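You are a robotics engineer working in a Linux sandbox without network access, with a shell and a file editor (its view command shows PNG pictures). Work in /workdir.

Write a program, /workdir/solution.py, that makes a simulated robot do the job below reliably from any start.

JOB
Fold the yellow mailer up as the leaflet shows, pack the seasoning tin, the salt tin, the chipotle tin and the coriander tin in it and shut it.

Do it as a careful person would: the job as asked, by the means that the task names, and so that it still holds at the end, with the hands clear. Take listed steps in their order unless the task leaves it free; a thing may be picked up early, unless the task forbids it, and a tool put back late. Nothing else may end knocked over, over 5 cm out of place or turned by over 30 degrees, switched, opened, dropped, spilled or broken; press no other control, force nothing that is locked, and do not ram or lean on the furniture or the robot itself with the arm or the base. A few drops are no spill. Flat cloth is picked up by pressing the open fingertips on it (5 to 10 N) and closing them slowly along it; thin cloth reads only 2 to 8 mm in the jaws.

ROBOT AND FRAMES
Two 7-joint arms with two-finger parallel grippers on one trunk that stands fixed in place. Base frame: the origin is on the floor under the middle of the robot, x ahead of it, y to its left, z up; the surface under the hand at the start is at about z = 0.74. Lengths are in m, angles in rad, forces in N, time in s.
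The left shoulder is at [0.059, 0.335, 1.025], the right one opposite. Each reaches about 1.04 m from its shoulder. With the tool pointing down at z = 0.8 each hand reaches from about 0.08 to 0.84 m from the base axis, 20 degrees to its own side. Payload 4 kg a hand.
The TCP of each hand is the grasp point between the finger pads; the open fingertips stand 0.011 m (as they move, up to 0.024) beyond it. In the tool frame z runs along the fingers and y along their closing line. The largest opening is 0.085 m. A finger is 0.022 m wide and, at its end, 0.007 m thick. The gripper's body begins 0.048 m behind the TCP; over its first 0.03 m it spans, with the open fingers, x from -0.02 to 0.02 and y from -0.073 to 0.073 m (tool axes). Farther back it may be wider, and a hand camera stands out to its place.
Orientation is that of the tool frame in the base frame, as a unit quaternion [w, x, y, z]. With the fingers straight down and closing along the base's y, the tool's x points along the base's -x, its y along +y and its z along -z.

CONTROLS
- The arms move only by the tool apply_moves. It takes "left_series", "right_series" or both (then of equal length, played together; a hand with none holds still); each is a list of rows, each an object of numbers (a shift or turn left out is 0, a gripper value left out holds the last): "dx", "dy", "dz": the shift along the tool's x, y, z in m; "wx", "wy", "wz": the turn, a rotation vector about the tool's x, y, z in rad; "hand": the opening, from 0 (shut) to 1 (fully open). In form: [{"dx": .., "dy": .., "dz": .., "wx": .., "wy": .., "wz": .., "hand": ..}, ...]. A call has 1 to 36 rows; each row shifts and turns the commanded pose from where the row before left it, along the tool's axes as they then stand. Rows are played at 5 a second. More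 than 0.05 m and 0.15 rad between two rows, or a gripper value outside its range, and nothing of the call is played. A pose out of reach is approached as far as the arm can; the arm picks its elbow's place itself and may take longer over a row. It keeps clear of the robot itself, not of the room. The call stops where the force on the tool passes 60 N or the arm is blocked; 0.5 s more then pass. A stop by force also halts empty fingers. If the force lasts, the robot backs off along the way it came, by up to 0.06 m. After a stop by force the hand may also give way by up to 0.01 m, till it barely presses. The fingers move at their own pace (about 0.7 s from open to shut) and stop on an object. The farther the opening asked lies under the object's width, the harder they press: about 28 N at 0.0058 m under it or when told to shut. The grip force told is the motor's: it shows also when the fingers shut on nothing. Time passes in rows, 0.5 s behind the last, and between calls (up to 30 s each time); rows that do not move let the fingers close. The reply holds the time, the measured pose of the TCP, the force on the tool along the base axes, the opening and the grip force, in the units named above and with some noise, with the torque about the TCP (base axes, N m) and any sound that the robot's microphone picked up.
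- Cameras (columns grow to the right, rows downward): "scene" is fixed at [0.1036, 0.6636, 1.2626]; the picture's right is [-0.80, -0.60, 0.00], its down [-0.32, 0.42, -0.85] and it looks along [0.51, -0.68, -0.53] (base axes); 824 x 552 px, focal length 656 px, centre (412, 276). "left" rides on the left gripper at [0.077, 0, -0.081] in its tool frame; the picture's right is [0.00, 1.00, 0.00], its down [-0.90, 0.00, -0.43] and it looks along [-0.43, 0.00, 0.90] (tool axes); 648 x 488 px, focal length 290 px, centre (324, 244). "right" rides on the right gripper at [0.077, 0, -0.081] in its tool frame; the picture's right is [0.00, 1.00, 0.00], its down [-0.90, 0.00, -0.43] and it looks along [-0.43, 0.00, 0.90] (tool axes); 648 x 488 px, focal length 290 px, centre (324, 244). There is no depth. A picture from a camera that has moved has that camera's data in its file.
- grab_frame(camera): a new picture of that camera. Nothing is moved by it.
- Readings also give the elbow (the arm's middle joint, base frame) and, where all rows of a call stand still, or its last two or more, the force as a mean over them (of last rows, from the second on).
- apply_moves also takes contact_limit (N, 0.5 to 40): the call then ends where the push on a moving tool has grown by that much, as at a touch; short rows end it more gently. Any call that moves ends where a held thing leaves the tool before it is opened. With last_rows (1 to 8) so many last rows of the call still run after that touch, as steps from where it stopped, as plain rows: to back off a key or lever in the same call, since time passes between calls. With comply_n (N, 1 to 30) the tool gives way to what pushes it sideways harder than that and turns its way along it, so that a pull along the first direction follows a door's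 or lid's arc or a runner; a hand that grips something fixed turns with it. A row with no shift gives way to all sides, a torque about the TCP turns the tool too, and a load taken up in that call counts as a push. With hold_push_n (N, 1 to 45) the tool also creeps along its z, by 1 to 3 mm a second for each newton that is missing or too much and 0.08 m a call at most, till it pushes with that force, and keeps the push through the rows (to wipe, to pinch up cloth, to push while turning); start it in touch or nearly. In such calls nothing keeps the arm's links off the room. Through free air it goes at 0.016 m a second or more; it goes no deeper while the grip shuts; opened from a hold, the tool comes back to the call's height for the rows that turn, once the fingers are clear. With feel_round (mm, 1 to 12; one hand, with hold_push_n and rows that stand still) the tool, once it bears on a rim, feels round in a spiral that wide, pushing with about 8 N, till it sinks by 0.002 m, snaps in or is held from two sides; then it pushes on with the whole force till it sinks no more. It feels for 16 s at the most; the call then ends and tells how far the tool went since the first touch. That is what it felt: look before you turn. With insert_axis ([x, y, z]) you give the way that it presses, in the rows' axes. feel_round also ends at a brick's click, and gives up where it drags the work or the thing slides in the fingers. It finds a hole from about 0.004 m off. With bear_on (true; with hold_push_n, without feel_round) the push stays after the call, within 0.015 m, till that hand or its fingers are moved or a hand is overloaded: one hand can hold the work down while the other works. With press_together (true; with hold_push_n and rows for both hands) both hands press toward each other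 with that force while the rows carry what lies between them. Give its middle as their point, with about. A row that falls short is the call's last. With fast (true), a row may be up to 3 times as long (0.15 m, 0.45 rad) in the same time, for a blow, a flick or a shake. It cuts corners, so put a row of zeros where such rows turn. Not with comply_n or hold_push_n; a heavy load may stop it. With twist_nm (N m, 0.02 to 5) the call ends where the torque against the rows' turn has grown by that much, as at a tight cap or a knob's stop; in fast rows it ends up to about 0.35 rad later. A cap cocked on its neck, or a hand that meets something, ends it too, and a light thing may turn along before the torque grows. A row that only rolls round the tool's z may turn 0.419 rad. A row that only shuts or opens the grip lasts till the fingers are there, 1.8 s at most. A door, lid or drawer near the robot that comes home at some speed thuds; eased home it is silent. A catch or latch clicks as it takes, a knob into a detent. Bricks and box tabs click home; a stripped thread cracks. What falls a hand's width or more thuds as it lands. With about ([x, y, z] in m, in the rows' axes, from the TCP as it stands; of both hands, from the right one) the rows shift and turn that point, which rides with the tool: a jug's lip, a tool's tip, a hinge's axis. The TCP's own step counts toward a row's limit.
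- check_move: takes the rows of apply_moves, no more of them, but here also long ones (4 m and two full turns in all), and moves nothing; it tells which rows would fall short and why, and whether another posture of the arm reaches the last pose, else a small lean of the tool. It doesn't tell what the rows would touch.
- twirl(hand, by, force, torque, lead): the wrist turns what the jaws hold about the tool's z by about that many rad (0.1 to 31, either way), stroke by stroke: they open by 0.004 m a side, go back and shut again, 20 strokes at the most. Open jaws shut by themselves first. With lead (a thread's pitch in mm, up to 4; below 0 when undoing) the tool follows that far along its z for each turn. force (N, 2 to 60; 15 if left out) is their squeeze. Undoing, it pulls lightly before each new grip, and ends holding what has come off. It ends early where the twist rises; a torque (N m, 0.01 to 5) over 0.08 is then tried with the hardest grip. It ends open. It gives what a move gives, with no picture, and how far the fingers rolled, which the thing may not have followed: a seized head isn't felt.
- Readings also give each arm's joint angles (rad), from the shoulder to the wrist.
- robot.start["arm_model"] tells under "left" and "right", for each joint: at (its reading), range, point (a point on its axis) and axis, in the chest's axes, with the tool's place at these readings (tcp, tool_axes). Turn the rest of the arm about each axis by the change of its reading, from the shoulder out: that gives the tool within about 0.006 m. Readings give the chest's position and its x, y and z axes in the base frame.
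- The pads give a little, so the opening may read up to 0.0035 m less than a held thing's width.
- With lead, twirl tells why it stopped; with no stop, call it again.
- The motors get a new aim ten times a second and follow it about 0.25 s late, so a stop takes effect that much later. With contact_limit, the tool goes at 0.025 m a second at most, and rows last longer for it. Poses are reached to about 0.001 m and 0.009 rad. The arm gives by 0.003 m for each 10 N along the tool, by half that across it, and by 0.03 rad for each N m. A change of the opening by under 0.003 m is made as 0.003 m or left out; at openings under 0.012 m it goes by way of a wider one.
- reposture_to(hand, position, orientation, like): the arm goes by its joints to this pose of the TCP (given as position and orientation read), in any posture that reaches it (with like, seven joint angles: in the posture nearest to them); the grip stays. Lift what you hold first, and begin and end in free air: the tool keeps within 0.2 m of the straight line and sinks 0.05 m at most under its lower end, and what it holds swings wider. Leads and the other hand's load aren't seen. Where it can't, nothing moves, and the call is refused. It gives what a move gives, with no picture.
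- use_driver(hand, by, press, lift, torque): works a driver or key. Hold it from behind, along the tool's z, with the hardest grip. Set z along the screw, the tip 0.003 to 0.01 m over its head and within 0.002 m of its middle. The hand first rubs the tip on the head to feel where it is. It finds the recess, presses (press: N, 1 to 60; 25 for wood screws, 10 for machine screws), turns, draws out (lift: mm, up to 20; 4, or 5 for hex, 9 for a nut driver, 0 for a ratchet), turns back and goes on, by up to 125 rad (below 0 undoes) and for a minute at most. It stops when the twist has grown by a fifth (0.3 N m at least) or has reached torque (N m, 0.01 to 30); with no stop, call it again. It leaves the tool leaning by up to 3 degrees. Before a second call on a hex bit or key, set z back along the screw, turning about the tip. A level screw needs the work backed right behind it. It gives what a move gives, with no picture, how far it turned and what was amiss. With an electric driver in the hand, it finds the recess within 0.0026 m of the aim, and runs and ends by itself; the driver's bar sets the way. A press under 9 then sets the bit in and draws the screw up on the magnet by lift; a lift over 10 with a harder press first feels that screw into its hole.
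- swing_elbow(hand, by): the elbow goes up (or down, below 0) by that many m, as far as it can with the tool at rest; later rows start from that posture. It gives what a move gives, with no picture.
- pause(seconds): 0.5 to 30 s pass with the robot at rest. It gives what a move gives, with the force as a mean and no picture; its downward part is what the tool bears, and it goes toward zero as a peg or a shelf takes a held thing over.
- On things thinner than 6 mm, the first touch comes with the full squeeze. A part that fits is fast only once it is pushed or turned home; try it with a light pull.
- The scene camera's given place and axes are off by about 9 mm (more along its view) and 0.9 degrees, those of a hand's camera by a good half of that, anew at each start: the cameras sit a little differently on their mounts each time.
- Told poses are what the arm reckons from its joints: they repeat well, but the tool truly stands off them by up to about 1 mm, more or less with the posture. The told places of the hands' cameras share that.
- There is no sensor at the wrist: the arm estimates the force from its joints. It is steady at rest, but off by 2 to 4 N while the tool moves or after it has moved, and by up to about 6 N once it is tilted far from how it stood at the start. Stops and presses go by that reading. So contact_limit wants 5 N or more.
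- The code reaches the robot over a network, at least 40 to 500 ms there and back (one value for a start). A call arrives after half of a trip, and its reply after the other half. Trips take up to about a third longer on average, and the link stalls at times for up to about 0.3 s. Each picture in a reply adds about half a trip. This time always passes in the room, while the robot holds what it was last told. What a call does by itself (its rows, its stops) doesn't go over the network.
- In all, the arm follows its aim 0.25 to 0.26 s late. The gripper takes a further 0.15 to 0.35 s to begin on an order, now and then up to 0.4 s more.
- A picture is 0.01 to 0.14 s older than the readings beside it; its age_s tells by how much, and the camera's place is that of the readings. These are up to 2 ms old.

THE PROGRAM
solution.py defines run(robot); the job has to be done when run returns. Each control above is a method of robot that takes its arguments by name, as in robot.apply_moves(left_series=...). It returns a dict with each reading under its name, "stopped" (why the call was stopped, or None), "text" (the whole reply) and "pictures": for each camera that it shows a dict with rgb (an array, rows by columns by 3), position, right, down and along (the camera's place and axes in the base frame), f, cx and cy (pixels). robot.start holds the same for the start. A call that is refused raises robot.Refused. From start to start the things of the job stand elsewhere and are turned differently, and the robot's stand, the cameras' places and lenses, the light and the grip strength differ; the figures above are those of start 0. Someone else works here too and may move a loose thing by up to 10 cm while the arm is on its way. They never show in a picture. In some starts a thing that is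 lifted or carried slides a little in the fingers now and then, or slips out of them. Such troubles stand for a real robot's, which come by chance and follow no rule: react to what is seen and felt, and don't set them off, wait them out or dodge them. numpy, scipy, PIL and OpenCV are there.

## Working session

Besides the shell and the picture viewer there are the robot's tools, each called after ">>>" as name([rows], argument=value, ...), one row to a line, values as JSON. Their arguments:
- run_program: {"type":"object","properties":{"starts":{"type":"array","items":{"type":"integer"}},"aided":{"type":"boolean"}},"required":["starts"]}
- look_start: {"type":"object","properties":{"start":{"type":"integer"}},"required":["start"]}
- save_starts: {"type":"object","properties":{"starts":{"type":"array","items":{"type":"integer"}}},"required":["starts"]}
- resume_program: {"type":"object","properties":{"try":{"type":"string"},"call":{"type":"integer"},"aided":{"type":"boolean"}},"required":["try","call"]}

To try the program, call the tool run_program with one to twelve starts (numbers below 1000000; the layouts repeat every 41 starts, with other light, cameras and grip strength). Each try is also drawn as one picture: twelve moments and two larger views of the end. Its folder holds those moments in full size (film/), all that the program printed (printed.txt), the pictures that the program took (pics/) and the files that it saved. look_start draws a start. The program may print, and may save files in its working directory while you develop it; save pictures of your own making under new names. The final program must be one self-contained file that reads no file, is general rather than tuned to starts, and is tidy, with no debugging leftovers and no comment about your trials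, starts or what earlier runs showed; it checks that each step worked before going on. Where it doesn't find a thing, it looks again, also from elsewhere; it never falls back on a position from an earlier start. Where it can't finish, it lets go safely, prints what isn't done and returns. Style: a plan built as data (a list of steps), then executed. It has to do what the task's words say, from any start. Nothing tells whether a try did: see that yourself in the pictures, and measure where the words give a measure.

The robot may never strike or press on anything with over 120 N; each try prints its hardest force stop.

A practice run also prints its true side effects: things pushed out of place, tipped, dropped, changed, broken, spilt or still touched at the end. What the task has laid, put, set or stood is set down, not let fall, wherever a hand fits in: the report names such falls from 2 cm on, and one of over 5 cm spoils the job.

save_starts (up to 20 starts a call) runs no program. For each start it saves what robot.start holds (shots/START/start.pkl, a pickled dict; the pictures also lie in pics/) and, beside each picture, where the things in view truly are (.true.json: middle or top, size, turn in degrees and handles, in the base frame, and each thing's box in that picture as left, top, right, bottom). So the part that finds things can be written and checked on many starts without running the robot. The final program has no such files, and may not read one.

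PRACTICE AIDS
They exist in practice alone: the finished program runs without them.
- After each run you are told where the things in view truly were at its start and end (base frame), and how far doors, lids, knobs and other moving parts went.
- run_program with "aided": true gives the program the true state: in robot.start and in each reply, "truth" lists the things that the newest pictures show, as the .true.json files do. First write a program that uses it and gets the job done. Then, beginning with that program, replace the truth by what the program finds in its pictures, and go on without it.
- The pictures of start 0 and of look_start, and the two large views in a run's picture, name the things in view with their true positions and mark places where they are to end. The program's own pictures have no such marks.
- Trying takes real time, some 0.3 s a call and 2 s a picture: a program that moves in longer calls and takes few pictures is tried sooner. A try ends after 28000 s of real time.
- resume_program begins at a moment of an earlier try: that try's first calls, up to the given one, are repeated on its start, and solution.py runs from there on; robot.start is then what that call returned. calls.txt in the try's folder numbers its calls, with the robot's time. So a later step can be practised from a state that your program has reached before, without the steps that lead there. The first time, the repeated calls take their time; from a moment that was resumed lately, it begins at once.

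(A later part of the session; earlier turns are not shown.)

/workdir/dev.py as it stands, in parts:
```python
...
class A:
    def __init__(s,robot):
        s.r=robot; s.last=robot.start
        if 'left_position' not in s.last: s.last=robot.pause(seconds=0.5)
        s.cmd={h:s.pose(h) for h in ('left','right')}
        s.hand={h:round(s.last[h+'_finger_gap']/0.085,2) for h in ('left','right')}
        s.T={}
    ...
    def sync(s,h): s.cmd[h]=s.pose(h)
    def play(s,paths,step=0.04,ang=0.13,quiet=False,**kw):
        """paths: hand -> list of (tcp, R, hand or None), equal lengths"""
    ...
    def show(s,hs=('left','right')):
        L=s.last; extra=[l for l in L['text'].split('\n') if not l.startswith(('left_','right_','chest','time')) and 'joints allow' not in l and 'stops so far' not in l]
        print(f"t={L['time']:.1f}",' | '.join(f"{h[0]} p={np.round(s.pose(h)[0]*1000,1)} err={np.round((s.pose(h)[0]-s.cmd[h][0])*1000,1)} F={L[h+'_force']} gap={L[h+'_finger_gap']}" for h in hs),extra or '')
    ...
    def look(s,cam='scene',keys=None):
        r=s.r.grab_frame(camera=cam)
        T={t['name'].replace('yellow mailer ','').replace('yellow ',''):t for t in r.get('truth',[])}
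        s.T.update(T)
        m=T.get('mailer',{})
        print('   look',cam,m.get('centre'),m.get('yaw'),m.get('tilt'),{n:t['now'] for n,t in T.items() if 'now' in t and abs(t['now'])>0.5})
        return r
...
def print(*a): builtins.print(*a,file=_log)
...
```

```bash
cd /workdir
cat > model.py <<'EOF'
"""dev: geometry of blank and hand, clearance checks (mm, deg, mailer frame)"""
import numpy as np
from scipy.spatial import cKDTree
from scipy.spatial.transform import Rotation as Ro
V=lambda *a:np.array(a,float)
def rot(v): return Ro.from_rotvec(v).as_matrix()
Rx=lambda d:rot([np.radians(d),0,0])
Ry=lambda d:rot([0,np.radians(d),0])
Rz=lambda d:rot([0,0,np.radians(d)])
D=np.diag([-1.,1,-1])
def rect(x0,x1,y0,y1): return [(x0,y0),(x1,y0),(x1,y1),(x0,y1)]
PAN={'floor':(None,None,None,rect(-88.3,88.3,-51.4,51.4)),
 'front':('floor',(0,-51.4),(0,-1),rect(-85,85,-109.5,-51.4)),
 'back':('floor',(0,51.4),(0,1),rect(-85,85,51.4,109.2)),
 'lid':('back',(0,109.2),(0,1),rect(-77.2,77.2,109.2,208.9)),
 'flap':('lid',(0,208.9),(0,1),[(-73,208.9),(73,208.9),(73,245),(68,256),(58,260),(-58,260),(-68,256),(-73,245)])}
for s,n in ((1,'R'),(-1,'L')):
    m=lambda P:[(s*x,y) for x,y in P]
    ear=[(84.9,54),(128,54),(132,58),(132,92),(107,106),(84.9,106)]
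    PAN['bear'+n]=('back',(s*84.9,0),(s,0),m(ear))
    PAN['fear'+n]=('front',(s*84.9,0),(s,0),m([(x,-y) for x,y in ear]))
    PAN['wing'+n]=('lid',(s*77.2,0),(s,0),m([(77.2,112),(89,115),(101,122),(111,131),(119,141),(125,153),(125,178),(92,201),(77.2,204)]))
    PAN['outer'+n]=('floor',(s*88.3,0),(s,0),m(rect(88.3,146.3,-52.5,52.5)))
    PAN['top'+n]=('outer'+n,(s*146.3,0),(s,0),m(rect(146.3,153.2,-49,49)))
    PAN['inner'+n]=('top'+n,(s*153.2,0),(s,0),m([(153.2,-49),(209.5,-46),(209.5,46),(153.2,49)]))
def frames(ang):
    T={}
    for n,(par,h,o,_) in PAN.items():
        if par is None: T[n]=ang.get('base',(np.eye(3),np.zeros(3))); continue
        R=rot(np.radians(ang.get(n,0))*V(o[1],-o[0],0)); p=V(*h,1.4)
        R0,t0=T[par]; T[n]=(R0@R,t0+R0@(p-R@p))
    return T
def tipz(gap):
    y=37-(85.4-gap)/2
    return 11+np.sqrt(57.5**2-y*y)-44
def _box(x0,x1,y0,y1,s0,s1,d=3):
    g=[np.linspace(a,b,max(2,int(abs(b-a)/d)+1)) for a,b in ((x0,x1),(y0,y1),(s0,s1))]
    P=np.stack(np.meshgrid(*g),-1).reshape(-1,3)
    k=np.isclose(P[:,0],x0)|np.isclose(P[:,0],x1)|np.isclose(P[:,1],y0)|np.isclose(P[:,1],y1)|np.isclose(P[:,2],s0)|np.isclose(P[:,2],s1)
    return P[k]
def _cyl(r,s0,s1,d=6):
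    a,s=np.meshgrid(np.arange(0,2*np.pi,d/r),np.arange(s0,s1+1,d))
    return np.c_[r*np.cos(a.ravel()),r*np.sin(a.ravel()),s.ravel()]
_H={}
def hand(gap):
    """points by part, tool axes, origin at the fingertips' middle"""
    gap=round(gap)
    if gap in _H: return _H[gap]
    t=tipz(gap); g=gap/2; H={}
    two=lambda P:np.r_[P,P*[1,-1,1]]
    H['tip']=two(_box(-11,11,g,g+6.5,0,8,1.5))
    H['fing']=two(_box(-11,11,g,g+12,8,40,2))
    out=max(60,min(73,g+45))
    L=[]
    for s in np.arange(42,t+63,3):
        y=np.interp(s,[42,t+62 if gap<40 else t+40],[g+28,out]); x=np.interp(s-t,[13,37,70],[13,14,18])
        L.append(_box(-x,x,max(g,y-30),y,s,s+.1))
    H['link']=two(np.vstack(L))
    H['palm']=np.r_[_box(-18,18,-38,38,t+48,t+62,4),_box(-20,20,-out,out,t+62,t+80,4)]
    H['body']=np.r_[_cyl(40,t+85,t+130),_cyl(47,t+130,t+330,8)]
    H['box']=_box(-53,-28,-20,20,t+74,t+120,4)
    H['cam']=np.r_[_box(58,95,-22,22,t+75,t+112,4),_box(35,80,-47,47,t+140,t+190,6),_box(35,70,-10,10,t+100,t+125,5)]
    _H[gap]={k:v*[1,1,-1] for k,v in H.items()}
    return _H[gap]
def polydist(P,poly):
    A=np.array(poly,float); B=np.roll(A,-1,0); E=B-A
    d=P[:,None]-A; t=np.clip((d*E).sum(-1)/(E*E).sum(-1),0,1)
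    dist=np.linalg.norm(d-t[...,None]*E,axis=-1).min(1)
    c=E[:,0]*d[...,1]-E[:,1]*d[...,0]
    return np.where((c>=0).all(1)|(c<=0).all(1),0,dist)
def clear(ang,hands,lim=8,cx=470):
    """hands: side -> (tip,R,gap); returns {what: distance} for all under lim"""
    T=frames(ang); out={}; W={}
    for s,(p,R,g) in hands.items():
        n='R' if s>0 else 'L'; W[s]={k:v@R.T+p for k,v in hand(g).items()}
        for k,P in W[s].items():
            if k not in('tip',) and P[:,2].min()<lim: out[f'{n}.{k}/table']=P[:,2].min()
            for pn,(Rp,tp) in T.items():
                Q=(P-tp)@Rp; dz=np.abs(Q[:,2]-1.4); m=dz<lim+1.4
                if m.any():
                    d=np.hypot(polydist(Q[m,:2],PAN[pn][3]),np.maximum(dz[m]-1.4,0)).min()
                    if d<lim: out[f'{n}.{k}/{pn}']=d
        w=p-R[:,2]*(310+tipz(g)); d=np.linalg.norm(w-V(335*s,59-cx,285))
        if d>720 or d<260: out[f'{n}.reach']=-d
    if len(W)==2:
        for k,P in W[1].items():
            tr=cKDTree(P)
            for j,Q in W[-1].items():
                d=tr.query(Q,distance_upper_bound=lim+12)[0].min()
                if d<lim+12: out[f'R.{k}/L.{j}']=d
    return out
def sweep(states,name='',**kw):
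    W={}
    for i,(ang,hands) in enumerate(states):
        for k,d in clear(ang,hands,**kw).items():
            if k not in W or d<W[k][0]: W[k]=(d,i)
    print(name,' '.join(f'{k}={d:.0f}@{i}' for k,(d,i) in W.items()))
def tool(s,yaw,az=0,lean=0):
    """right hand as given, left hand mirrored. yaw 0: camera inward; 90: camera to the front; az 0: leans to its own side, 90: to the lid"""
    if s<0: yaw,az=180-yaw,180-az
    return Rz(az)@Ry(lean)@Rz(yaw-az)@D
def pose(s,x,y,z,yaw=0,az=0,lean=0,gap=0): return (V(s*x,y,z),tool(s,yaw,az,lean),gap)
def touch(ang,panel,x,y,R,gap=0,off=0,face=-1):
    """pose whose shut fingertip touches the panel's outer (face=-1) or inner face at blank point x,y"""
    Rp,tp=frames(ang)[panel]; n=face*Rp[:,2]; l=R.T@n
    sup=9*abs(l[0])+4.5*abs(l[1])+2*np.hypot(l[0],l[1])
    return (Rp@V(x,y,1.4)+tp+n*(1.4+sup+off),R,gap)
EOF
cat > t1.py <<'EOF'
from model import *
# M trick
S=[]
for t in (0,15,30,45,55):
    R=Rx(-t); h=V(0,51.4,1.4); a={'base':(R,h-R@h),'back':t}
    c=R@(V(25,-109.5,0)-h)+h
    S.append((a,{1:pose(1,25,c[1]-6.5,c[2],0,90,5),-1:pose(-1,-15,85,8,0,0,35)}))
sweep(S,'M')
# rod, phase 1 (left rod, right holder)
for yaw in (0,90,-90):
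  for az in (0,15):
    S=[]
    for t,x,y in ((18,98,190),(40,98,190),(60,98,190),(80,98,190),(105,98,190)):
        a={'back':t}
        S.append((a,{-1:touch(a,'wingL',-x,y,tool(-1,yaw,az,52),off=8),1:pose(1,55,-30,6,90,0,40)}))
    sweep(S,f'rod {yaw} {az}')
for yaw in (0,90,-90,45,-45):
  for az,lean in ((30,55),(45,50),(60,45)):
    S=[]
    for t in (50,55,70,90,110,136):
        a={'back':t}
        S.append((a,{-1:touch(a,'back',-60,96,tool(-1,yaw,az,lean)),1:pose(1,165,0,4,180,0,20,80)}))
    sweep(S,f'wall {yaw} {az} {lean}')
EOF
python t1.py
```

```text
M R.tip/front=0@0 R.fing/table=7@0 R.fing/front=4@0 L.tip/back=0@0 L.fing/back=5@1
rod 0 0 L.tip/wingL=3@0 L.fing/wingL=0@0 R.tip/floor=0@0 R.fing/table=4@0 R.fing/floor=2@0 R.box/wingR=0@4
rod 0 15 L.tip/wingL=3@0 L.fing/wingL=0@0 R.tip/floor=0@0 R.fing/table=4@0 R.fing/floor=2@0 R.box/wingR=0@4
rod 90 0 L.tip/wingL=3@0 L.fing/wingL=0@0 R.tip/floor=0@0 R.fing/table=4@0 R.fing/floor=2@0 R.box/wingR=0@4
rod 90 15 L.tip/wingL=3@0 L.fing/wingL=0@0 R.tip/floor=0@0 R.fing/table=4@0 R.fing/floor=2@0 R.box/wingR=0@4
rod -90 0 L.tip/wingL=3@0 L.fing/wingL=0@0 R.tip/floor=0@0 R.fing/table=4@0 R.fing/floor=2@0 R.box/wingR=0@4
rod -90 15 L.tip/wingL=3@0 L.fing/wingL=0@0 R.tip/floor=0@0 R.fing/table=4@0 R.fing/floor=2@0 R.box/wingR=0@4
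wall 0 30 55 L.tip/back=0@0 L.tip/lid=1@2 L.fing/back=0@0 L.fing/lid=0@0 L.fing/bearL=0@0 L.fing/wingL=0@0 L.link/lid=4@0 L.link/bearL=7@0 L.link/wingL=0@0 L.palm/wingL=0@0 L.cam/lid=7@0 L.cam/flap=0@0 L.cam/wingL=5@1 R.tip/topR=5@0 R.tip/innerR=0@0 R.fing/table=8@0 R.fing/innerR=5@0
wall 0 45 50 L.tip/back=0@0 L.tip/lid=1@1 L.fing/back=0@0 L.fing/lid=0@0 L.fing/bearL=2@0 L.fing/wingL=0@0 L.link/lid=0@0 L.link/wingL=0@0 L.palm/lid=8@0 L.palm/wingL=0@0 L.body/wingL=6@1 L.cam/lid=1@0 L.cam/flap=0@0 R.tip/topR=5@0 R.tip/innerR=0@0 R.fing/table=8@0 R.fing/innerR=5@0
wall 0 60 45 L.tip/back=0@0 L.tip/lid=2@1 L.fing/back=0@0 L.fing/lid=0@0 L.fing/bearL=7@0 L.fing/wingL=0@0 L.link/lid=0@0 L.link/wingL=0@0 L.palm/lid=0@0 L.palm/wingL=0@0 L.body/lid=3@1 L.body/flap=0@0 L.box/wingL=0@1 L.cam/lid=0@0 L.cam/flap=0@0 L.reach=-720@0 R.tip/topR=5@0 R.tip/innerR=0@0 R.fing/table=8@0 R.fing/innerR=5@0
wall 90 30 55 L.tip/back=0@0 L.tip/lid=3@2 L.fing/back=0@0 L.fing/lid=0@0 L.fing/bearL=2@0 L.fing/wingL=0@0 L.link/lid=0@0 L.link/bearL=4@0 L.link/wingL=0@0 L.palm/lid=1@0 L.palm/wingL=0@0 R.tip/topR=5@0 R.tip/innerR=0@0 R.fing/table=8@0 R.fing/innerR=5@0
wall 90 45 50 L.tip/back=0@0 L.tip/lid=2@2 L.fing/back=0@0 L.fing/lid=0@0 L.fing/bearL=4@0 L.fing/wingL=0@0 L.link/lid=0@0 L.link/flap=7@1 L.link/wingL=0@0 L.palm/lid=0@0 L.palm/flap=0@0 L.palm/wingL=0@0 L.body/wingL=6@1 R.tip/topR=5@0 R.tip/innerR=0@0 R.fing/table=8@0 R.fing/innerR=5@0
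wall 90 60 45 L.tip/back=0@0 L.tip/lid=3@2 L.fing/back=0@0 L.fing/lid=0@0 L.fing/bearL=7@0 L.fing/wingL=1@0 L.link/lid=0@0 L.link/wingL=0@0 L.palm/lid=0@0 L.palm/flap=0@0 L.palm/wingL=0@0 L.body/lid=2@1 L.body/flap=0@0 L.reach=-723@0 R.tip/topR=5@0 R.tip/innerR=0@0 R.fing/table=8@0 R.fing/innerR=5@0
wall -90 30 55 L.tip/back=0@0 L.tip/lid=3@2 L.fing/back=0@0 L.fing/lid=0@0 L.fing/bearL=2@0 L.fing/wingL=0@0 L.link/lid=0@0 L.link/bearL=4@0 L.link/wingL=0@0 L.palm/lid=1@0 L.palm/wingL=0@0 R.tip/topR=5@0 R.tip/innerR=0@0 R.fing/table=8@0 R.fing/innerR=5@0 L.box/wingL=0@2
wall -90 45 50 L.tip/back=0@0 L.tip/lid=2@2 L.fing/back=0@0 L.fing/lid=0@0 L.fing/bearL=4@0 L.fing/wingL=0@0 L.link/lid=0@0 L.link/flap=7@1 L.link/wingL=0@0 L.palm/lid=0@0 L.palm/flap=0@0 L.palm/wingL=0@0 L.body/wingL=6@1 R.tip/topR=5@0 R.tip/innerR=0@0 R.fing/table=8@0 R.fing/innerR=5@0 L.box/wingL=1@2
wall -90 60 45 L.tip/back=0@0 L.tip/lid=3@2 L.fing/back=0@0 L.fing/lid=0@0 L.fing/bearL=7@0 L.fing/wingL=1@0 L.link/lid=0@0 L.link/wingL=0@0 L.palm/lid=0@0 L.palm/flap=0@0 L.palm/wingL=0@0 L.body/lid=2@1 L.body/flap=0@0 L.reach=-723@0 R.tip/topR=5@0 R.tip/innerR=0@0 R.fing/table=8@0 R.fing/innerR=5@0 L.box/lid=5@2 L.box/wingL=0@2
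wall 45 30 55 L.tip/back=0@0 L.tip/lid=2@4 L.fing/back=0@0 L.fing/lid=0@0 L.fing/bearL=2@0 L.fing/wingL=0@0 L.link/lid=3@0 L.link/bearL=1@0 L.link/wingL=0@0 L.palm/wingL=0@0 R.tip/topR=5@0 R.tip/innerR=0@0 R.fing/table=8@0 R.fing/innerR=5@0 L.cam/wingL=7@2
wall 45 45 50 L.tip/back=0@0 L.tip/lid=2@4 L.fing/back=0@0 L.fing/lid=0@0 L.fing/bearL=8@0 L.fing/wingL=0@0 L.link/lid=1@0 L.link/wingL=0@0 L.palm/lid=6@0 L.palm/wingL=0@0 L.body/wingL=6@1 R.tip/topR=5@0 R.tip/innerR=0@0 R.fing/table=8@0 R.fing/innerR=5@0 L.cam/lid=5@2 L.cam/flap=0@2 L.cam/wingL=5@2
wall 45 60 45 L.tip/back=0@0 L.tip/lid=1@4 L.fing/back=0@0 L.fing/lid=0@0 L.fing/wingL=0@0 L.link/lid=0@0 L.link/wingL=0@0 L.palm/lid=0@0 L.palm/wingL=0@0 L.body/lid=2@1 L.body/flap=0@1 L.cam/flap=0@2 L.reach=-723@0 R.tip/topR=5@0 R.tip/innerR=0@0 R.fing/table=8@0 R.fing/innerR=5@0 L.body/wingL=8@1 L.cam/lid=1@2 L.cam/wingL=7@2
wall -45 30 55 L.tip/back=0@0 L.tip/lid=4@5 L.fing/back=0@0 L.fing/lid=0@0 L.fing/bearL=3@0 L.fing/wingL=0@0 L.link/lid=0@0 L.link/wingL=0@0 L.palm/wingL=0@0 R.tip/topR=5@0 R.tip/innerR=0@0 R.fing/table=8@0 R.fing/innerR=5@0
wall -45 45 50 L.tip/back=0@0 L.tip/lid=3@5 L.fing/back=0@0 L.fing/lid=0@0 L.fing/bearL=8@0 L.fing/wingL=0@0 L.link/lid=0@0 L.link/wingL=0@0 L.palm/lid=0@0 L.palm/wingL=0@0 L.body/wingL=6@1 L.box/wingL=5@2 R.tip/topR=5@0 R.tip/innerR=0@0 R.fing/table=8@0 R.fing/innerR=5@0 L.link/flap=8@2 L.palm/flap=6@2
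wall -45 60 45 L.tip/back=0@0 L.tip/lid=2@5 L.fing/back=0@0 L.fing/lid=0@0 L.fing/wingL=0@0 L.link/lid=0@0 L.link/wingL=0@0 L.palm/lid=0@0 L.palm/flap=0@1 L.palm/wingL=0@0 L.body/lid=2@1 L.body/flap=0@0 L.box/wingL=0@0 L.reach=-723@0 R.tip/topR=5@0 R.tip/innerR=0@0 R.fing/table=8@0 R.fing/innerR=5@0 L.link/flap=8@2
```

```bash
cd /workdir && cat > t1.py <<'EOF'
from model import *
import itertools
res=[]
for yaw,az,lean in itertools.product((45,70,90,110,135,160,180),(-25,-15,0),(38,44,50)):
    R=tool(1,yaw,az,lean); z=2.8+np.max(-(hand(0)['tip']@R.T)[:,2])
    m=99;w=''
    for t in (110,124,136):
        c=clear({'back':t},{1:(V(74,-40,z),R,0)},lim=20,cx=450)
        for k,d in c.items():
            if k[2:5] in('tip','fin'): continue
            if d<m: m,w=d,k
    res.append((round(m,1),w,yaw,az,lean))
for r in sorted(res)[::-1][:8]: print(r)
EOF
time python t1.py
```

```text
(np.float64(4.6), 'R.box/wingR', 135, -15, 50)
(np.float64(4.4), 'R.box/wingR', 110, -25, 44)
(np.float64(4.3), 'R.box/wingR', 135, -25, 44)
(np.float64(3.8), 'R.box/wingR', 110, -15, 50)
(np.float64(1.4), 'R.cam/table', 160, -15, 50)
(np.float64(0.1), 'R.box/wingR', 135, -15, 44)
(np.float64(0.0), 'R.palm/wingR', 160, 0, 38)
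(np.float64(0.0), 'R.palm/wingR', 160, -15, 38)
real	0m3.038s
user	0m3.113s
sys	0m0.128s
```

```bash
cd /workdir && cat > kit.py <<'EOF'
"""dev: motion in the mailer frame (mm) with truth"""
from dev import A,print
from model import *
NM={'front wall':'front','back wall':'back','tuck flap':'flap','lid':'lid'}
for a,b in (('left','L'),('right','R')):
    for c,d in (('front ear','fear'),('back ear','bear'),('outer wall','outer'),('wall top','top'),('inner wall','inner'),('lid wing','wing')): NM[f'{a} {c}']=d+b
HN={1:'right',-1:'left'}
class K(A):
    def __init__(s,robot):
        super().__init__(robot); s.ang={}
    def see(s,*cams,msg='',frame=True):
        for cam in cams or ('scene',):
            r=s.r.grab_frame(camera=cam)
            T={t['name'].replace('yellow mailer ','').replace('yellow ',''):t for t in r.get('truth',[])}
            s.T.update(T)
            s.ang.update({NM.get(n,n):t['now'] for n,t in T.items() if 'now' in t})
        m=s.T['mailer']
        if frame: s.o=V(m['centre'][0]*1000,m['centre'][1]*1000,740); s.M=Rz(m['yaw'])
        print(f"  [{msg}]",m['centre'],m['yaw'],m.get('tilt') or '',' '.join(f'{n}={v:.0f}' for n,v in sorted(s.ang.items()) if abs(v)>1.5))
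    def conv(s,p):
        t,R,g=p; R=s.M@R
        return ((s.o+s.M@t-R[:,2]*tipz(g))/1000,R,g/85)
    def mv(s,side,poses,step=40,show=False,**kw):
        return s.mv2({side:poses},step,show,**kw)
    def mv2(s,d,step=40,show=False,**kw):
        st=s.play({HN[k]:[s.conv(p) for p in v] for k,v in d.items()},step=step/1000,quiet=True,**kw)
        if show or st: s.rep(list(d))
        return st
    def at(s,side):
        h=HN[side]; p,R=s.pose(h); g=s.last[h+'_finger_gap']*1000
        return (s.M.T@(p*1000+R[:,2]*tipz(g)-s.o),s.M.T@R,g)
    def cm(s,side):
        h=HN[side]; p,R=s.cmd[h]; g=s.hand[h]*85
        return (s.M.T@(p*1000+R[:,2]*tipz(g)-s.o),s.M.T@R,g)
    def rep(s,sides=(1,-1),msg=''):
        L=s.last; extra=[l for l in L['text'].split('\n') if not l.startswith(('left_','right_','chest','time')) and 'joints allow' not in l and 'stops so far' not in l]
        f=lambda v:'('+','.join(f'{x:.1f}' for x in v)+')'
        print(f"t={L['time']:.0f}",msg,' | '.join(f"{HN[k][0]} {f(s.at(k)[0])} e{f(s.M.T@(s.pose(HN[k])[0]-s.cmd[HN[k]][0])*1000)} F{f(s.M.T@V(*L[HN[k]+'_force']))} g{s.at(k)[2]:.1f}" for k in sides),extra or '')
    def up(s,side,dz,**kw):
        t,R,g=s.cm(side); s.mv(side,[(t+[0,0,dz],R,g)],**kw)
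    def out(s,side,d,**kw):
        t,R,g=s.cm(side); s.mv(side,[(t-R[:,2]*d,R,g)],**kw)
    def hold(s,side,p,depth=15,via=40):
        t,R,g=p; z=2.8+np.max(-(hand(g)['tip']@R.T)[:,2]); t=V(t[0],t[1],z)
        s.mv(side,[(t+[0,0,via],R,g),(t+[0,0,6],R,g)])
        s.mv(side,[(t-[0,0,depth],R,g)],step=8)
    def wait(s,t): s.last=s.r.pause(seconds=t)
def cs(t): return V(np.cos(np.radians(t)),np.sin(np.radians(t)))
EOF
cat > st1.py <<'EOF'
from kit import *
def edge_pose(s,x,hy,L,t,lean=5,dz=-2):
    c=V(hy,dz)+L*cs(t)*[-1,1]-V(6.5,0)
    return pose(s,x,c[0],c[1],0,90,lean)
def back(k):
    k.see(msg='start')
    k.mv(1,[pose(1,25,-125,60,0,90,5)])
    k.mv(-1,[pose(-1,-15,82,120,0,0,35)]); k.hold(-1,pose(-1,-15,82,0,0,0,35))
    E=lambda t,L,dz=-2:edge_pose(1,25,51.4,L,t,5,dz)
    k.mv(1,[E(0,168,8),E(0,168)],10)
    k.mv(1,[E(0,156.5)],3,True)
    k.mv(1,[E(t,157) for t in (1.5,3,5,8,12)],4,True)
    k.mv(1,[E(t,157) for t in (18,25,32,40,48)],7,True)
    k.wait(3); k.see('left','scene',msg='M',frame=False)
    k.mv(1,[E(48,185),E(30,200)],15)
    k.see('left','scene',msg='M set',frame=False)
    k.mv(1,[pose(1,60,-150,150,0,0,20),pose(1,60,-30,150,100,-8,40)])
    k.mv(1,[pose(1,60,-30,60,100,-8,40)])
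    k.mv2({1:[pose(1,60,-30,12,100,-8,40)],-1:[pose(-1,60,70,110,0,0,35)]},8)
    k.hold(1,pose(1,60,-30,0,100,-8,40),via=6)
    k.see('right','scene',msg='floor down')
def back2(k):
    k.see('right','scene',msg='back2')
    R=tool(-1,90,15,52)
    rod=lambda t,x=98,y=190,off=8:touch({'back':t},'wingL',-x,y,R,off=off)
    p=pose(-1,150,185,14,90,15,52)
    k.mv(-1,[(p[0]+[0,0,110],R,0),p])
    k.mv(-1,[pose(-1,92,188,14,90,15,52)],10)
    k.mv(-1,[rod(t) for t in (20,30,45,60,75,90,102)],10,True)
    k.wait(3); k.see('right','scene',msg='rod')
    k.mv(-1,[rod(t) for t in (80,60,42)],20)
    k.see('right','scene',msg='rod set')
    k.up(1,40); k.mv(1,[pose(1,165,0,60,180-50,0,20,60)]); k.hold(1,pose(1,168,0,0,180-50,0,0,60)[:1]+(tool(1,0,0,25),60))
    R2=tool(-1,90,25,52)
    k.mv(-1,[rod(t) for t in (55,70,85,98)],12)
    k.see('scene',msg='rod 2')
    k.mv(-1,[touch({'back':t},'back',-x,y,R2,off=o) for t,x,y,o in ((101,85,170,4),(104,75,140,1),(108,62,112,0),(114,55,97,0),(122,55,97,0),(130,55,97,0),(137,55,97,0))],8,True)
    k.wait(7); k.see('right','scene',msg='over')
    k.mv(-1,[touch({'back':t},'back',-55,97,R2) for t in (120,100,85,72)],12)
    k.out(-1,110)
    k.see('right','scene',msg='back set')
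EOF
cat > solution.py <<'EOF'
import sys; sys.path.insert(0,'/workdir')
from st1 import *
def run(robot):
    k=K(robot)
    back(k); back2(k)
EOF
```

```text
(no output)
```

>>> run_program(starts=[0], aided=true)

```text
start 0: the program ran to its end; ended at 104 s after 47 calls; force stops 0; side effects: gift right inner is still touched; picture: runs/024_start0/film.png
truly, at the start (base frame, m): yellow mailer middle [0.487, 0.023, 0.741], turned -69.0 degrees; seasoning tin middle [0.431, 0.333, 0.749], turned -157.0 degrees; yellow mailer inside top [0.491, 0.025, 0.743], turned -69.0 degrees; salt tin middle [0.565, 0.308, 0.749], turned 136.0 degrees; chipotle tin middle [0.502, -0.334, 0.749], turned -171.0 degrees; coriander tin middle [0.654, -0.383, 0.749], turned -150.0 degrees; yellow mailer right inner wall middle [0.552, -0.146, 0.741], turned to -0.0 degrees (shut 90.0, open 0.0); yellow mailer right wall top middle [0.54, -0.117, 0.741], turned to -0.0 degrees (shut 90.0, open 0.0); yellow mailer right front ear middle [0.451, -0.105, 0.741], turned to -0.0 degrees (shut 90.0, open 0.0); yellow mailer right outer wall middle [0.529, -0.086, 0.741], turned to -0.0 degrees (shut 90.0, open 0.0); yellow mailer right back ear middle [0.599, -0.049, 0.741], turned to 0.0 degrees (shut 90.0, open 0.0); yellow mailer left back ear middle [0.523, 0.152, 0.741], turned to 0.0 degrees (shut 90.0, open 0.0); yellow mailer left wall top middle [0.434, 0.163, 0.741], turned to -0.0 degrees (shut 90.0, open 0.0); yellow mailer left outer wall middle [0.445, 0.133, 0.741], turned to -0.0 degrees (shut 90.0, open 0.0); yellow mailer left inner wall middle [0.423, 0.193, 0.741], turned to -0.0 degrees (shut 90.0, open 0.0); yellow mailer left lid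 wing middle [0.601, 0.172, 0.741], turned to 0.0 degrees (shut 90.0, open 0.0)
truly, at the end (base frame, m): yellow mailer middle [0.48, 0.031, 0.742], turned -68.0 degrees; yellow mailer inside top [0.484, 0.033, 0.743], turned -68.0 degrees; chipotle tin middle [0.502, -0.334, 0.749], turned -171.0 degrees; yellow mailer right inner wall middle [0.549, -0.136, 0.741], turned to 0.3 degrees (shut 90.0, open 0.0); yellow mailer right wall top middle [0.537, -0.107, 0.741], turned to -0.3 degrees (shut 90.0, open 0.0); yellow mailer right outer wall middle [0.525, -0.078, 0.742], turned to 0.0 degrees (shut 90.0, open 0.0); yellow mailer left lid wing middle [0.513, 0.151, 0.847], turned to 1.4 degrees (shut 90.0, open 0.0); yellow mailer right back ear middle [0.575, -0.046, 0.768], turned to 0.1 degrees (shut 90.0, open 0.0); yellow mailer right front ear middle [0.448, -0.098, 0.742], turned to 1.1 degrees (shut 90.0, open 0.0); yellow mailer right lid wing middle [0.588, -0.03, 0.847], turned to 0.1 degrees (shut 90.0, open 0.0); yellow mailer lid middle [0.551, 0.06, 0.847], turned to 1.1 degrees (shut 90.0, open 0.0); yellow mailer tuck flap middle [0.566, 0.067, 0.92], turned to -0.0 degrees (shut 90.0, open 0.0); yellow mailer back wall middle [0.534, 0.053, 0.77], turned to 76.1 degrees (shut 90.0, open 0.0); yellow mailer front wall middle [0.406, 0.001, 0.742], turned to 0.5 degrees (shut 90.0, open 0.0); leaflet middle [0.93, -0.074, 0.873], turned -98.0 degrees
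truly, parts that move: yellow mailer right inner wall turns from 90 (shut) to 0 (open) degrees: -0 at the start, -0 to 0.4 on the way, 0.3 at the end; yellow mailer right wall top turns from 90 (shut) to 0 (open) degrees: -0 at the start, -0.3 to 0.1 on the way, -0.3 at the end; yellow mailer right front ear turns from 90 (shut) to 0 (open) degrees: -0 at the start, -0 to 1.1 on the way, 1.1 at the end; yellow mailer right outer wall turns from 90 (shut) to 0 (open) degrees: -0 at the start, -0 to 2.6 on the way, 0 at the end; yellow mailer right back ear turns from 90 (shut) to 0 (open) degrees: 0 at the start, 0 to 0.1 on the way, 0.1 at the end; yellow mailer left back ear turns from 90 (shut) to 0 (open) degrees: 0 at the start, 0 to 0 on the way, -0 at the end; yellow mailer left wall top turns from 90 (shut) to 0 (open) degrees: -0 at the start, -0 to -0 on the way, -0 at the end; yellow mailer left outer wall turns from 90 (shut) to 0 (open) degrees: -0 at the start, -0 to 2.6 on the way, 0.1 at the end
```

```bash
cd /workdir && ./L | cut -c1-250
```

```text
/workdir/runs/024_start0
  [start] [0.487, 0.023, 0.741] -69.0  
t=15  r (24.3,-114.5,-0.2) e(-0.7,-2.8,1.8) F(-0.1,-5.8,6.8) g0.0 
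t=18  r (25.2,-110.7,29.0) e(0.1,-1.9,-1.7) F(0.6,-4.0,-1.2) g0.0 
t=22  r (25.2,-63.1,115.6) e(0.1,-2.8,0.9) F(1.4,-4.9,4.6) g0.0 
  [M] [0.503, 0.028, 0.777] -69.0 43 back=43 front=7 outerL=2 outerR=2
  [M set] [0.491, 0.024, 0.755] -69.0 15 back=15 outerL=3 outerR=3
  [floor down] [0.484, 0.031, 0.741] -69.0  back=16
  [back2] [0.484, 0.031, 0.741] -69.0  back=16
t=60  l (-97.7,42.2,141.8) e(0.3,-0.6,0.5) F(3.2,0.4,0.2) g0.0 
  [rod] [0.482, 0.032, 0.741] -68.0  back=92 lid=7 wingL=5
  [rod set] [0.482, 0.032, 0.741] -68.0  back=48
  [rod 2] [0.482, 0.032, 0.744] -68.0 1 back=48 lid=4 wingL=4
t=89  l (-54.5,24.9,40.4) e(0.5,0.5,1.3) F(2.9,2.8,1.9) g0.0 
  [over] [0.48, 0.031, 0.742] -68.0  back=133
  [back set] [0.48, 0.031, 0.742] -68.0  back=76
```

View /workdir/runs/024_start0/film.png

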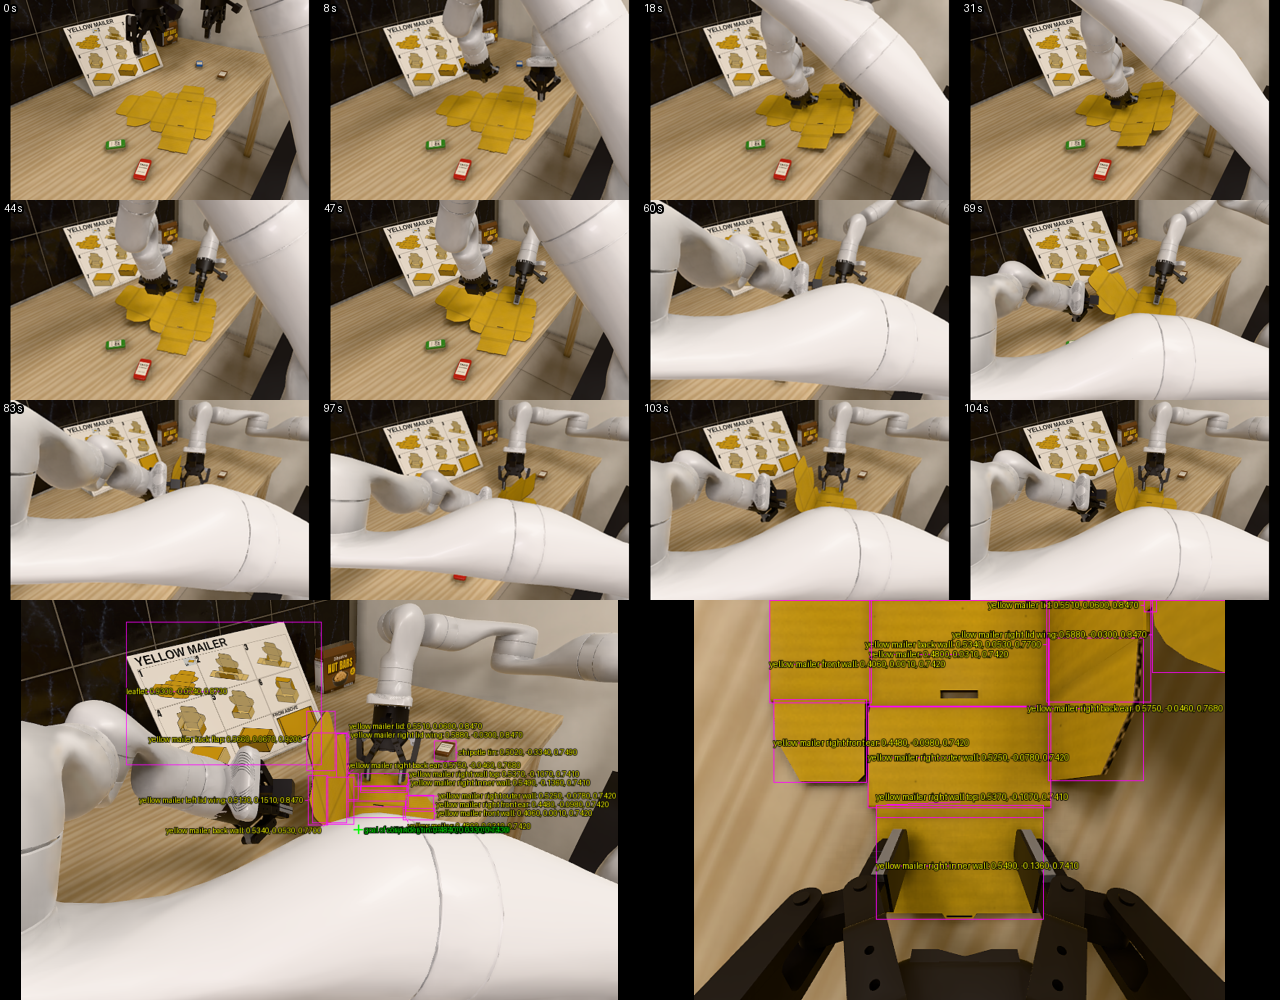

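```bash
cd /workdir
cat >> model.py <<'EOF'
def chk(states,name='',lim=6,ok=(),**kw):
    W={}
    for i,(ang,hands) in enumerate(states):
        for k,d in clear(ang,hands,lim=lim,**kw).items():
            if any(o in k for o in ok) or k[2:] in('tip/floor','fing/floor','fing/table'): continue
            if k not in W or d<W[k][0]: W[k]=(d,i)
    print(name,' '.join(f'{k}={d:.0f}@{i}' for k,(d,i) in W.items()))
EOF
cat > t1.py <<'EOF'
from model import *
A0={'back':76}
for yaw,az in ((0,-90),(0,-120),(90,-60),(180,-60)):
    S=[]
    for t,lean in ((15,38),(40,38),(70,38),(100,35),(137,25)):
        a=dict(A0,front=t)
        S.append((a,{1:touch(a,'front',25,-97,tool(1,yaw,az,lean)),-1:pose(-1,10,12,7,90,-5,38)}))
    chk(S,f'front {yaw} {az}',ok=('R.tip/front','R.fing/front'))
chk([(A0,{1:pose(1,25,-116,0,180,90,5),-1:pose(-1,10,12,7,90,-5,38)}),(A0,{1:pose(1,25,-85,45,180,90,5),-1:pose(-1,10,12,7,90,-5,38)})],'lift180')
chk([(A0,{1:pose(1,25,-116,0,0,90,5),-1:pose(-1,10,12,7,90,-5,38)}),(A0,{1:pose(1,25,-85,45,0,90,5),-1:pose(-1,10,12,7,90,-5,38)})],'lift0')
chk([(A0,{1:pose(1,25,-116,0,0,90,5),-1:pose(-1,10,12,7,0,-5,38)}),(A0,{1:pose(1,25,-85,45,0,90,5),-1:pose(-1,10,12,7,0,-5,38)})],'lift00')
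A0={'back':76,'front':78}
H=pose(-1,20,-5,7,90,0,30)
for yaw,az,lean in ((90,-30,30),(90,0,30),(45,-20,30)):
    S=[]
    for t in (0,30,60,90,110,135):
        a=dict(A0,fearR=t); S.append((a,{1:touch(a,'fearR',117,-80,tool(1,yaw,az,lean)),-1:H}))
    chk(S,f'fear {yaw} {az}',ok=('R.tip/fear','R.fing/fear'))
A0['fearR']=80
for yaw,az,lean in ((90,15,55),(90,0,55),(45,0,55),(0,0,55)):
    S=[]
    for t,daz in ((0,0),(30,0),(60,0),(90,-10),(110,-20),(135,-25)):
        a=dict(A0,bearR=t); S.append((a,{1:touch(a,'bearR',117,82,tool(1,yaw+daz,az+daz,lean)),-1:H}))
    chk(S,f'bear {yaw} {az}',ok=('R.tip/bear','R.fing/bear'))
EOF
python t1.py
```

```text
front 0 -90 R.cam/L.cam=1@4 L.link/front=2@4 L.link/fearL=2@4 L.palm/front=0@4 L.palm/fearL=0@4 R.cam/L.body=16@4
front 0 -120 R.cam/L.cam=0@3 L.link/front=2@4 L.link/fearL=2@4 L.palm/front=0@4 L.palm/fearL=0@4 R.link/L.link=9@4 R.link/L.palm=9@4 R.palm/L.link=6@4 R.palm/L.palm=6@4 R.cam/L.body=0@4
front 90 -60 R.reach=-259@2 L.link/front=2@4 L.link/fearL=2@4 L.palm/front=0@4 L.palm/fearL=0@4
front 180 -60 R.reach=-250@1 L.link/front=2@4 L.link/fearL=2@4 L.palm/front=0@4 L.palm/fearL=0@4
lift180 R.tip/front=0@0 R.fing/front=4@0
lift0 R.tip/front=0@0 R.fing/front=4@0 R.cam/L.cam=1@0
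lift00 R.tip/front=0@0 R.fing/front=4@0 L.link/back=4@0 L.link/lid=0@0 L.link/wingL=0@0 L.palm/lid=0@0 L.palm/wingL=0@0 R.cam/L.cam=6@1 R.link/L.cam=15@1 R.palm/L.cam=2@1
fear 90 -30 
fear 90 0 
fear 45 -20 
bear 90 15 
bear 90 0 
bear 45 0 R.link/fearR=3@5
bear 0 0 R.link/fearR=2@5
```

```bash
cd /workdir && cat >> kit.py <<'EOF'
def _free(s,side,dz=40):
    s.up(side,dz); s.wait(0.5); s.sync(HN[side])
K.free=_free
def _turn(s,side,p,via_yaws):
    pass
SN={1:'R',-1:'L'}
EOF
cat >> st1.py <<'EOF'
def front(k):
    k.see('right','scene',msg='front')
    k.free(1); k.free(-1,60)
    k.mv(1,[pose(1,150,-60,140,0,0,10),pose(1,120,-110,140,-90,0,0),pose(1,60,-125,100,-180,90,5)])
    k.mv(-1,[pose(-1,200,80,150,90,0,45),pose(-1,190,-10,150,90,0,35),pose(-1,8,10,100,90,-5,30)])
    k.hold(-1,pose(-1,8,20,0,90,-8,30))
    def E(t,L,dz=-2):
        c=V(-51.4,dz)+L*cs(t)*[-1,1]-V(6.5,0)
        return pose(1,25,c[0],c[1],-180,90,5)
    k.mv(1,[E(0,65,40),E(0,65,8),E(0,65)],10)
    k.mv(1,[E(0,52)],3,True)
    k.mv(1,[E(t,52) for t in (3,6,9,12,16,20,25,35,45,55)],4,True)
    k.wait(2); k.see('left',msg='lifted')
    k.mv(1,[E(55,72),E(30,90)],20)
    k.see('left',msg='set')
    P=lambda t,lean,r=45:touch({'front':t},'front',25,-51.4-r,tool(1,-180,-90,lean))
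    k.mv(1,[P(25,36,85),P(10,36,75)],20)
    k.mv(1,[P(11,36)]+[P(t,l) for t,l in ((25,36),(40,36),(55,36),(70,36),(85,36),(100,35),(112,32),(125,28),(137,25))],8,True)
    k.wait(7); k.see('left',msg='over')
    k.mv(1,[P(t,l) for t,l in ((120,30),(100,35),(85,36),(70,36))],12)
    k.out(1,50)
    k.see('left','scene',msg='front set')
    k.mv(1,[pose(1,120,-120,110,-180,0,10),pose(1,150,-110,110,-90,0,10),pose(1,150,-110,110,0,0,10),pose(1,150,-110,110,90,0,30)])
def ears(k,s,top=132):
    n=SN[s]; a={'front':k.ang['front'],'back':k.ang['back']}
    F=lambda t:touch(dict(a,**{'fear'+n:t}),'fear'+n,s*117,-80,tool(s,90,-15,30))
    p=F(-20); k.mv(s,[(p[0]+[0,0,70],p[1],0),p])
    k.mv(s,[F(t) for t in np.linspace(0,top,10)],8,True)
    k.wait(6); k.see(HN[-s],msg='fear over')
    k.mv(s,[F(t) for t in np.linspace(top,55,6)],12)
    k.see(HN[-s],msg='fear set')
    def B(t):
        d=np.interp(t,[0,60,135],[10,0,-25])
        return touch(dict(a,**{'bear'+n:t}),'bear'+n,s*117,82,tool(s,90+d,d,55))
    p=B(-25)
    k.mv(s,[pose(s,160,-30,60,90,0,40),pose(s,165,50,35,100,10,55),pose(s,160,90,30,100,10,55),p])
    k.mv(s,[B(t) for t in np.linspace(0,top,10)],8,True)
    k.wait(6); k.see(HN[-s],msg='bear over')
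    k.mv(s,[B(t) for t in np.linspace(top,55,6)],12)
    k.out(s,50)
    k.see(HN[-s],'scene',msg='bear set')
EOF
cat > solution.py <<'EOF'
import sys; sys.path.insert(0,'/workdir')
from st1 import *
def run(robot):
    k=K(robot)
    front(k)
    ears(k,1)
EOF
```

```text
(no output)
```

>>> resume_program(try="runs/024_start0", call=47, aided=true)

```text
start 0: the program crashed; ended at 196 s after 34 calls; force stops 0; side effects: gift is still touched; picture: runs/025_start0/film.png
truly, at the start (base frame, m): yellow mailer middle [0.487, 0.023, 0.741], turned -69.0 degrees; seasoning tin middle [0.431, 0.333, 0.749], turned -157.0 degrees; yellow mailer inside top [0.491, 0.025, 0.743], turned -69.0 degrees; salt tin middle [0.565, 0.308, 0.749], turned 136.0 degrees; chipotle tin middle [0.502, -0.334, 0.749], turned -171.0 degrees; coriander tin middle [0.654, -0.383, 0.749], turned -150.0 degrees; yellow mailer right inner wall middle [0.552, -0.146, 0.741], turned to -0.0 degrees (shut 90.0, open 0.0); yellow mailer right wall top middle [0.54, -0.117, 0.741], turned to -0.0 degrees (shut 90.0, open 0.0); yellow mailer right front ear middle [0.451, -0.105, 0.741], turned to -0.0 degrees (shut 90.0, open 0.0); yellow mailer right outer wall middle [0.529, -0.086, 0.741], turned to -0.0 degrees (shut 90.0, open 0.0); yellow mailer right back ear middle [0.599, -0.049, 0.741], turned to 0.0 degrees (shut 90.0, open 0.0); yellow mailer left back ear middle [0.523, 0.152, 0.741], turned to 0.0 degrees (shut 90.0, open 0.0); yellow mailer left wall top middle [0.434, 0.163, 0.741], turned to -0.0 degrees (shut 90.0, open 0.0); yellow mailer left outer wall middle [0.445, 0.133, 0.741], turned to -0.0 degrees (shut 90.0, open 0.0); yellow mailer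 left inner wall middle [0.423, 0.193, 0.741], turned to -0.0 degrees (shut 90.0, open 0.0); yellow mailer left lid wing middle [0.601, 0.172, 0.741], turned to 0.0 degrees (shut 90.0, open 0.0)
truly, at the end (base frame, m): yellow mailer middle [0.482, 0.03, 0.741], turned -67.0 degrees; seasoning tin middle [0.431, 0.333, 0.749], turned -157.0 degrees; yellow mailer inside top [0.486, 0.032, 0.743], turned -67.0 degrees; salt tin middle [0.565, 0.307, 0.749], turned 136.0 degrees; chipotle tin middle [0.502, -0.334, 0.749], turned -171.0 degrees; coriander tin middle [0.654, -0.383, 0.749], turned -150.0 degrees; yellow mailer back wall middle [0.537, 0.053, 0.77], turned to 75.3 degrees (shut 90.0, open 0.0); yellow mailer right inner wall middle [0.552, -0.137, 0.742], turned to 0.3 degrees (shut 90.0, open 0.0); yellow mailer right wall top middle [0.54, -0.108, 0.742], turned to -0.3 degrees (shut 90.0, open 0.0); yellow mailer right back ear middle [0.578, -0.046, 0.768], turned to 0.1 degrees (shut 90.0, open 0.0); yellow mailer right outer wall middle [0.528, -0.078, 0.742], turned to 0.0 degrees (shut 90.0, open 0.0); yellow mailer left back ear middle [0.495, 0.152, 0.768], turned to -0.0 degrees (shut 90.0, open 0.0); yellow mailer left outer wall middle [0.437, 0.139, 0.742], turned to 0.1 degrees (shut 90.0, open 0.0); yellow mailer front wall middle [0.408, -0.001, 0.741], turned to 0.0 degrees (shut 90.0, open 0.0); yellow mailer lid middle [0.554, 0.06, 0.846], turned to 1.0 degrees (shut 90.0, open 0.0); yellow mailer right lid wing middle [0.592, -0.03, 0.846], turned to 0.1 degrees (shut 90.0, open 0.0)
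truly, parts that move: yellow mailer right inner wall turns from 90 (shut) to 0 (open) degrees: -0 at the start, -0 to 0.4 on the way, 0.3 at the end; yellow mailer right wall top turns from 90 (shut) to 0 (open) degrees: -0 at the start, -0.3 to 0.1 on the way, -0.3 at the end; yellow mailer right front ear turns from 90 (shut) to 0 (open) degrees: -0 at the start, -0.1 to 1.1 on the way, 0 at the end; yellow mailer right outer wall turns from 90 (shut) to 0 (open) degrees: -0 at the start, -0 to 2.6 on the way, 0 at the end; yellow mailer right back ear turns from 90 (shut) to 0 (open) degrees: 0 at the start, 0 to 0.1 on the way, 0.1 at the end; yellow mailer left back ear turns from 90 (shut) to 0 (open) degrees: 0 at the start, 0 to 0 on the way, -0 at the end; yellow mailer left wall top turns from 90 (shut) to 0 (open) degrees: -0 at the start, -0 to -0 on the way, -0 at the end; yellow mailer left outer wall turns from 90 (shut) to 0 (open) degrees: -0 at the start, -0 to 2.6 on the way, 0.1 at the end
Traceback (most recent call last):
  File "solution.py", line 6, in run
    ears(k,1)
    ~~~~^^^^^
  File "/workdir/st1.py", line 77, in ears
    k.mv(s,[pose(s,160,-30,60,90,0,40),pose(s,165,50,35,100,10,55),pose(s,160,90,30,100,10,55),p])
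    ~~~~^^^^^^^^^^^^^^^^^^^^^^^^^^^^^^^^^^^^^^^^^^^^^^^^^^^^^^^^^^^^^^^^^^^^^^^^^^^^^^^^^^^^^^^^^^
  File "/workdir/kit.py", line 24, in mv
    return s.mv2({side:poses},step,show,**kw)
           ~~~~~^^^^^^^^^^^^^^^^^^^^^^^^^^^^^
  File "/workdir/kit.py", line 26, in mv2
    st=s.play({HN[k]:[s.conv(p) for p in v] for k,v in d.items()},step=step/1000,quiet=True,**kw)
  File "/workdir/dev.py", line 53, in play
    if 'out of reach' in s.last['text']: raise RuntimeError('reach')
                                         ^^^^^^^^^^^^^^^^^^^^^^^^^^^
RuntimeError: reach
```

```bash
cd /workdir && ./L | cut -c1-250
```

```text
/workdir/runs/025_start0
  [front] [0.48, 0.031, 0.742] -68.0  
t=131  r (24.3,-114.4,0.1) e(-0.7,-4.3,2.1) F(0.8,-8.5,5.4) g0.0 
t=135  r (25.3,-88.0,41.5) e(0.3,-0.2,0.9) F(-0.3,-0.1,-0.1) g0.0 
  [lifted] [0.482, 0.031, 0.741] -67.0  back=75
  [set] [0.482, 0.031, 0.741] -67.0  back=75
t=151  r (24.5,-20.8,35.1) e(-0.5,0.0,0.5) F(1.0,-0.2,-1.7) g0.0 
  [over] [0.482, 0.031, 0.741] -67.0  back=75
  [front set] [0.482, 0.031, 0.741] -67.0  back=75
t=183  r (66.5,-80.2,28.5) e(-0.3,-0.1,0.2) F(1.3,-1.4,-0.2) g0.0 
  [fear over] [0.482, 0.03, 0.741] -67.0  back=75
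  [fear set] [0.482, 0.03, 0.741] -67.0  back=75
    st=s.play({HN[k]:[s.conv(p) for p in v] for k,v in d.items()},step=step/1000,quiet=True,**kw)
  File "/workdir/dev.py", line 53, in play
    if 'out of reach' in s.last['text']: raise RuntimeError('reach')
                                         ^^^^^^^^^^^^^^^^^^^^^^^^^^^
RuntimeError: reach
```

```bash
cd /workdir && cut -c1-60 runs/025_start0/calls.txt | sed -n '46,66p' | tr '\n' ';'; tail -22 runs/025_start0/log.txt | head -8 | cut -c1-300; ls runs/025_start0/pics | tail -12 | tr '\n' ' '
```

```text
46 103.4 s grab_frame;47 104.0 s grab_frame;48 104.7 s grab_frame;49 105.4 s grab_frame;50 107.3 s apply_moves;51 108.7 s pause;52 110.8 s apply_moves;53 112.3 s pause;54 119.2 s apply_moves;55 122.3 s apply_moves;56 124.0 s apply_moves;57 125.6 s apply_moves;58 128.9 s apply_moves;59 130.8 s apply_moves;60 135.2 s apply_moves;61 138.1 s pause;62 138.6 s grab_frame;63 140.3 s apply_moves;64 140.8 s grab_frame;65 145.8 s apply_moves;66 151.2 s apply_moves;  [front] [0.48, 0.031, 0.742] -68.0  
t=131  r (24.3,-114.4,0.1) e(-0.7,-4.3,2.1) F(0.8,-8.5,5.4) g0.0 
t=135  r (25.3,-88.0,41.5) e(0.3,-0.2,0.9) F(-0.3,-0.1,-0.1) g0.0 
  [lifted] [0.482, 0.031, 0.741] -67.0  back=75
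  [set] [0.482, 0.031, 0.741] -67.0  back=75
t=151  r (24.5,-20.8,35.1) e(-0.5,0.0,0.5) F(1.0,-0.2,-1.7) g0.0 
  [over] [0.482, 0.031, 0.741] -67.0  back=75
  [front set] [0.482, 0.031, 0.741] -67.0  back=75
085_left.json 085_left.png 091_left.json 091_left.png 094_left.json 094_left.png 095_scene.json 095_scene.png 103_left.json 103_left.png 105_left.json 105_left.png 
```

```bash
cd /workdir && cat > solution.py <<'EOF'
import sys; sys.path.insert(0,'/workdir')
from st1 import *
def run(robot):
    k=K(robot)
    k.see('left')
    k.cmd['right']=(k.cmd['right'][0]-V(0,0,.0015),k.cmd['right'][1])
    def E(t,L,dz=-2):
        c=V(-51.4,dz)+L*cs(t)*[-1,1]-V(6.5,0)
        return pose(1,25,c[0],c[1],-180,90,5)
    k.rep()
    for L in (52,50,48):
        k.mv(1,[E(0,L)],3); k.rep()
        for t in (3,6,9,12):
            k.mv(1,[E(t,L)],4); k.rep(); k.see('right',frame=False)
        k.mv(1,[E(12,66),E(0,66)],10)
EOF
```

```text
(no output)
```

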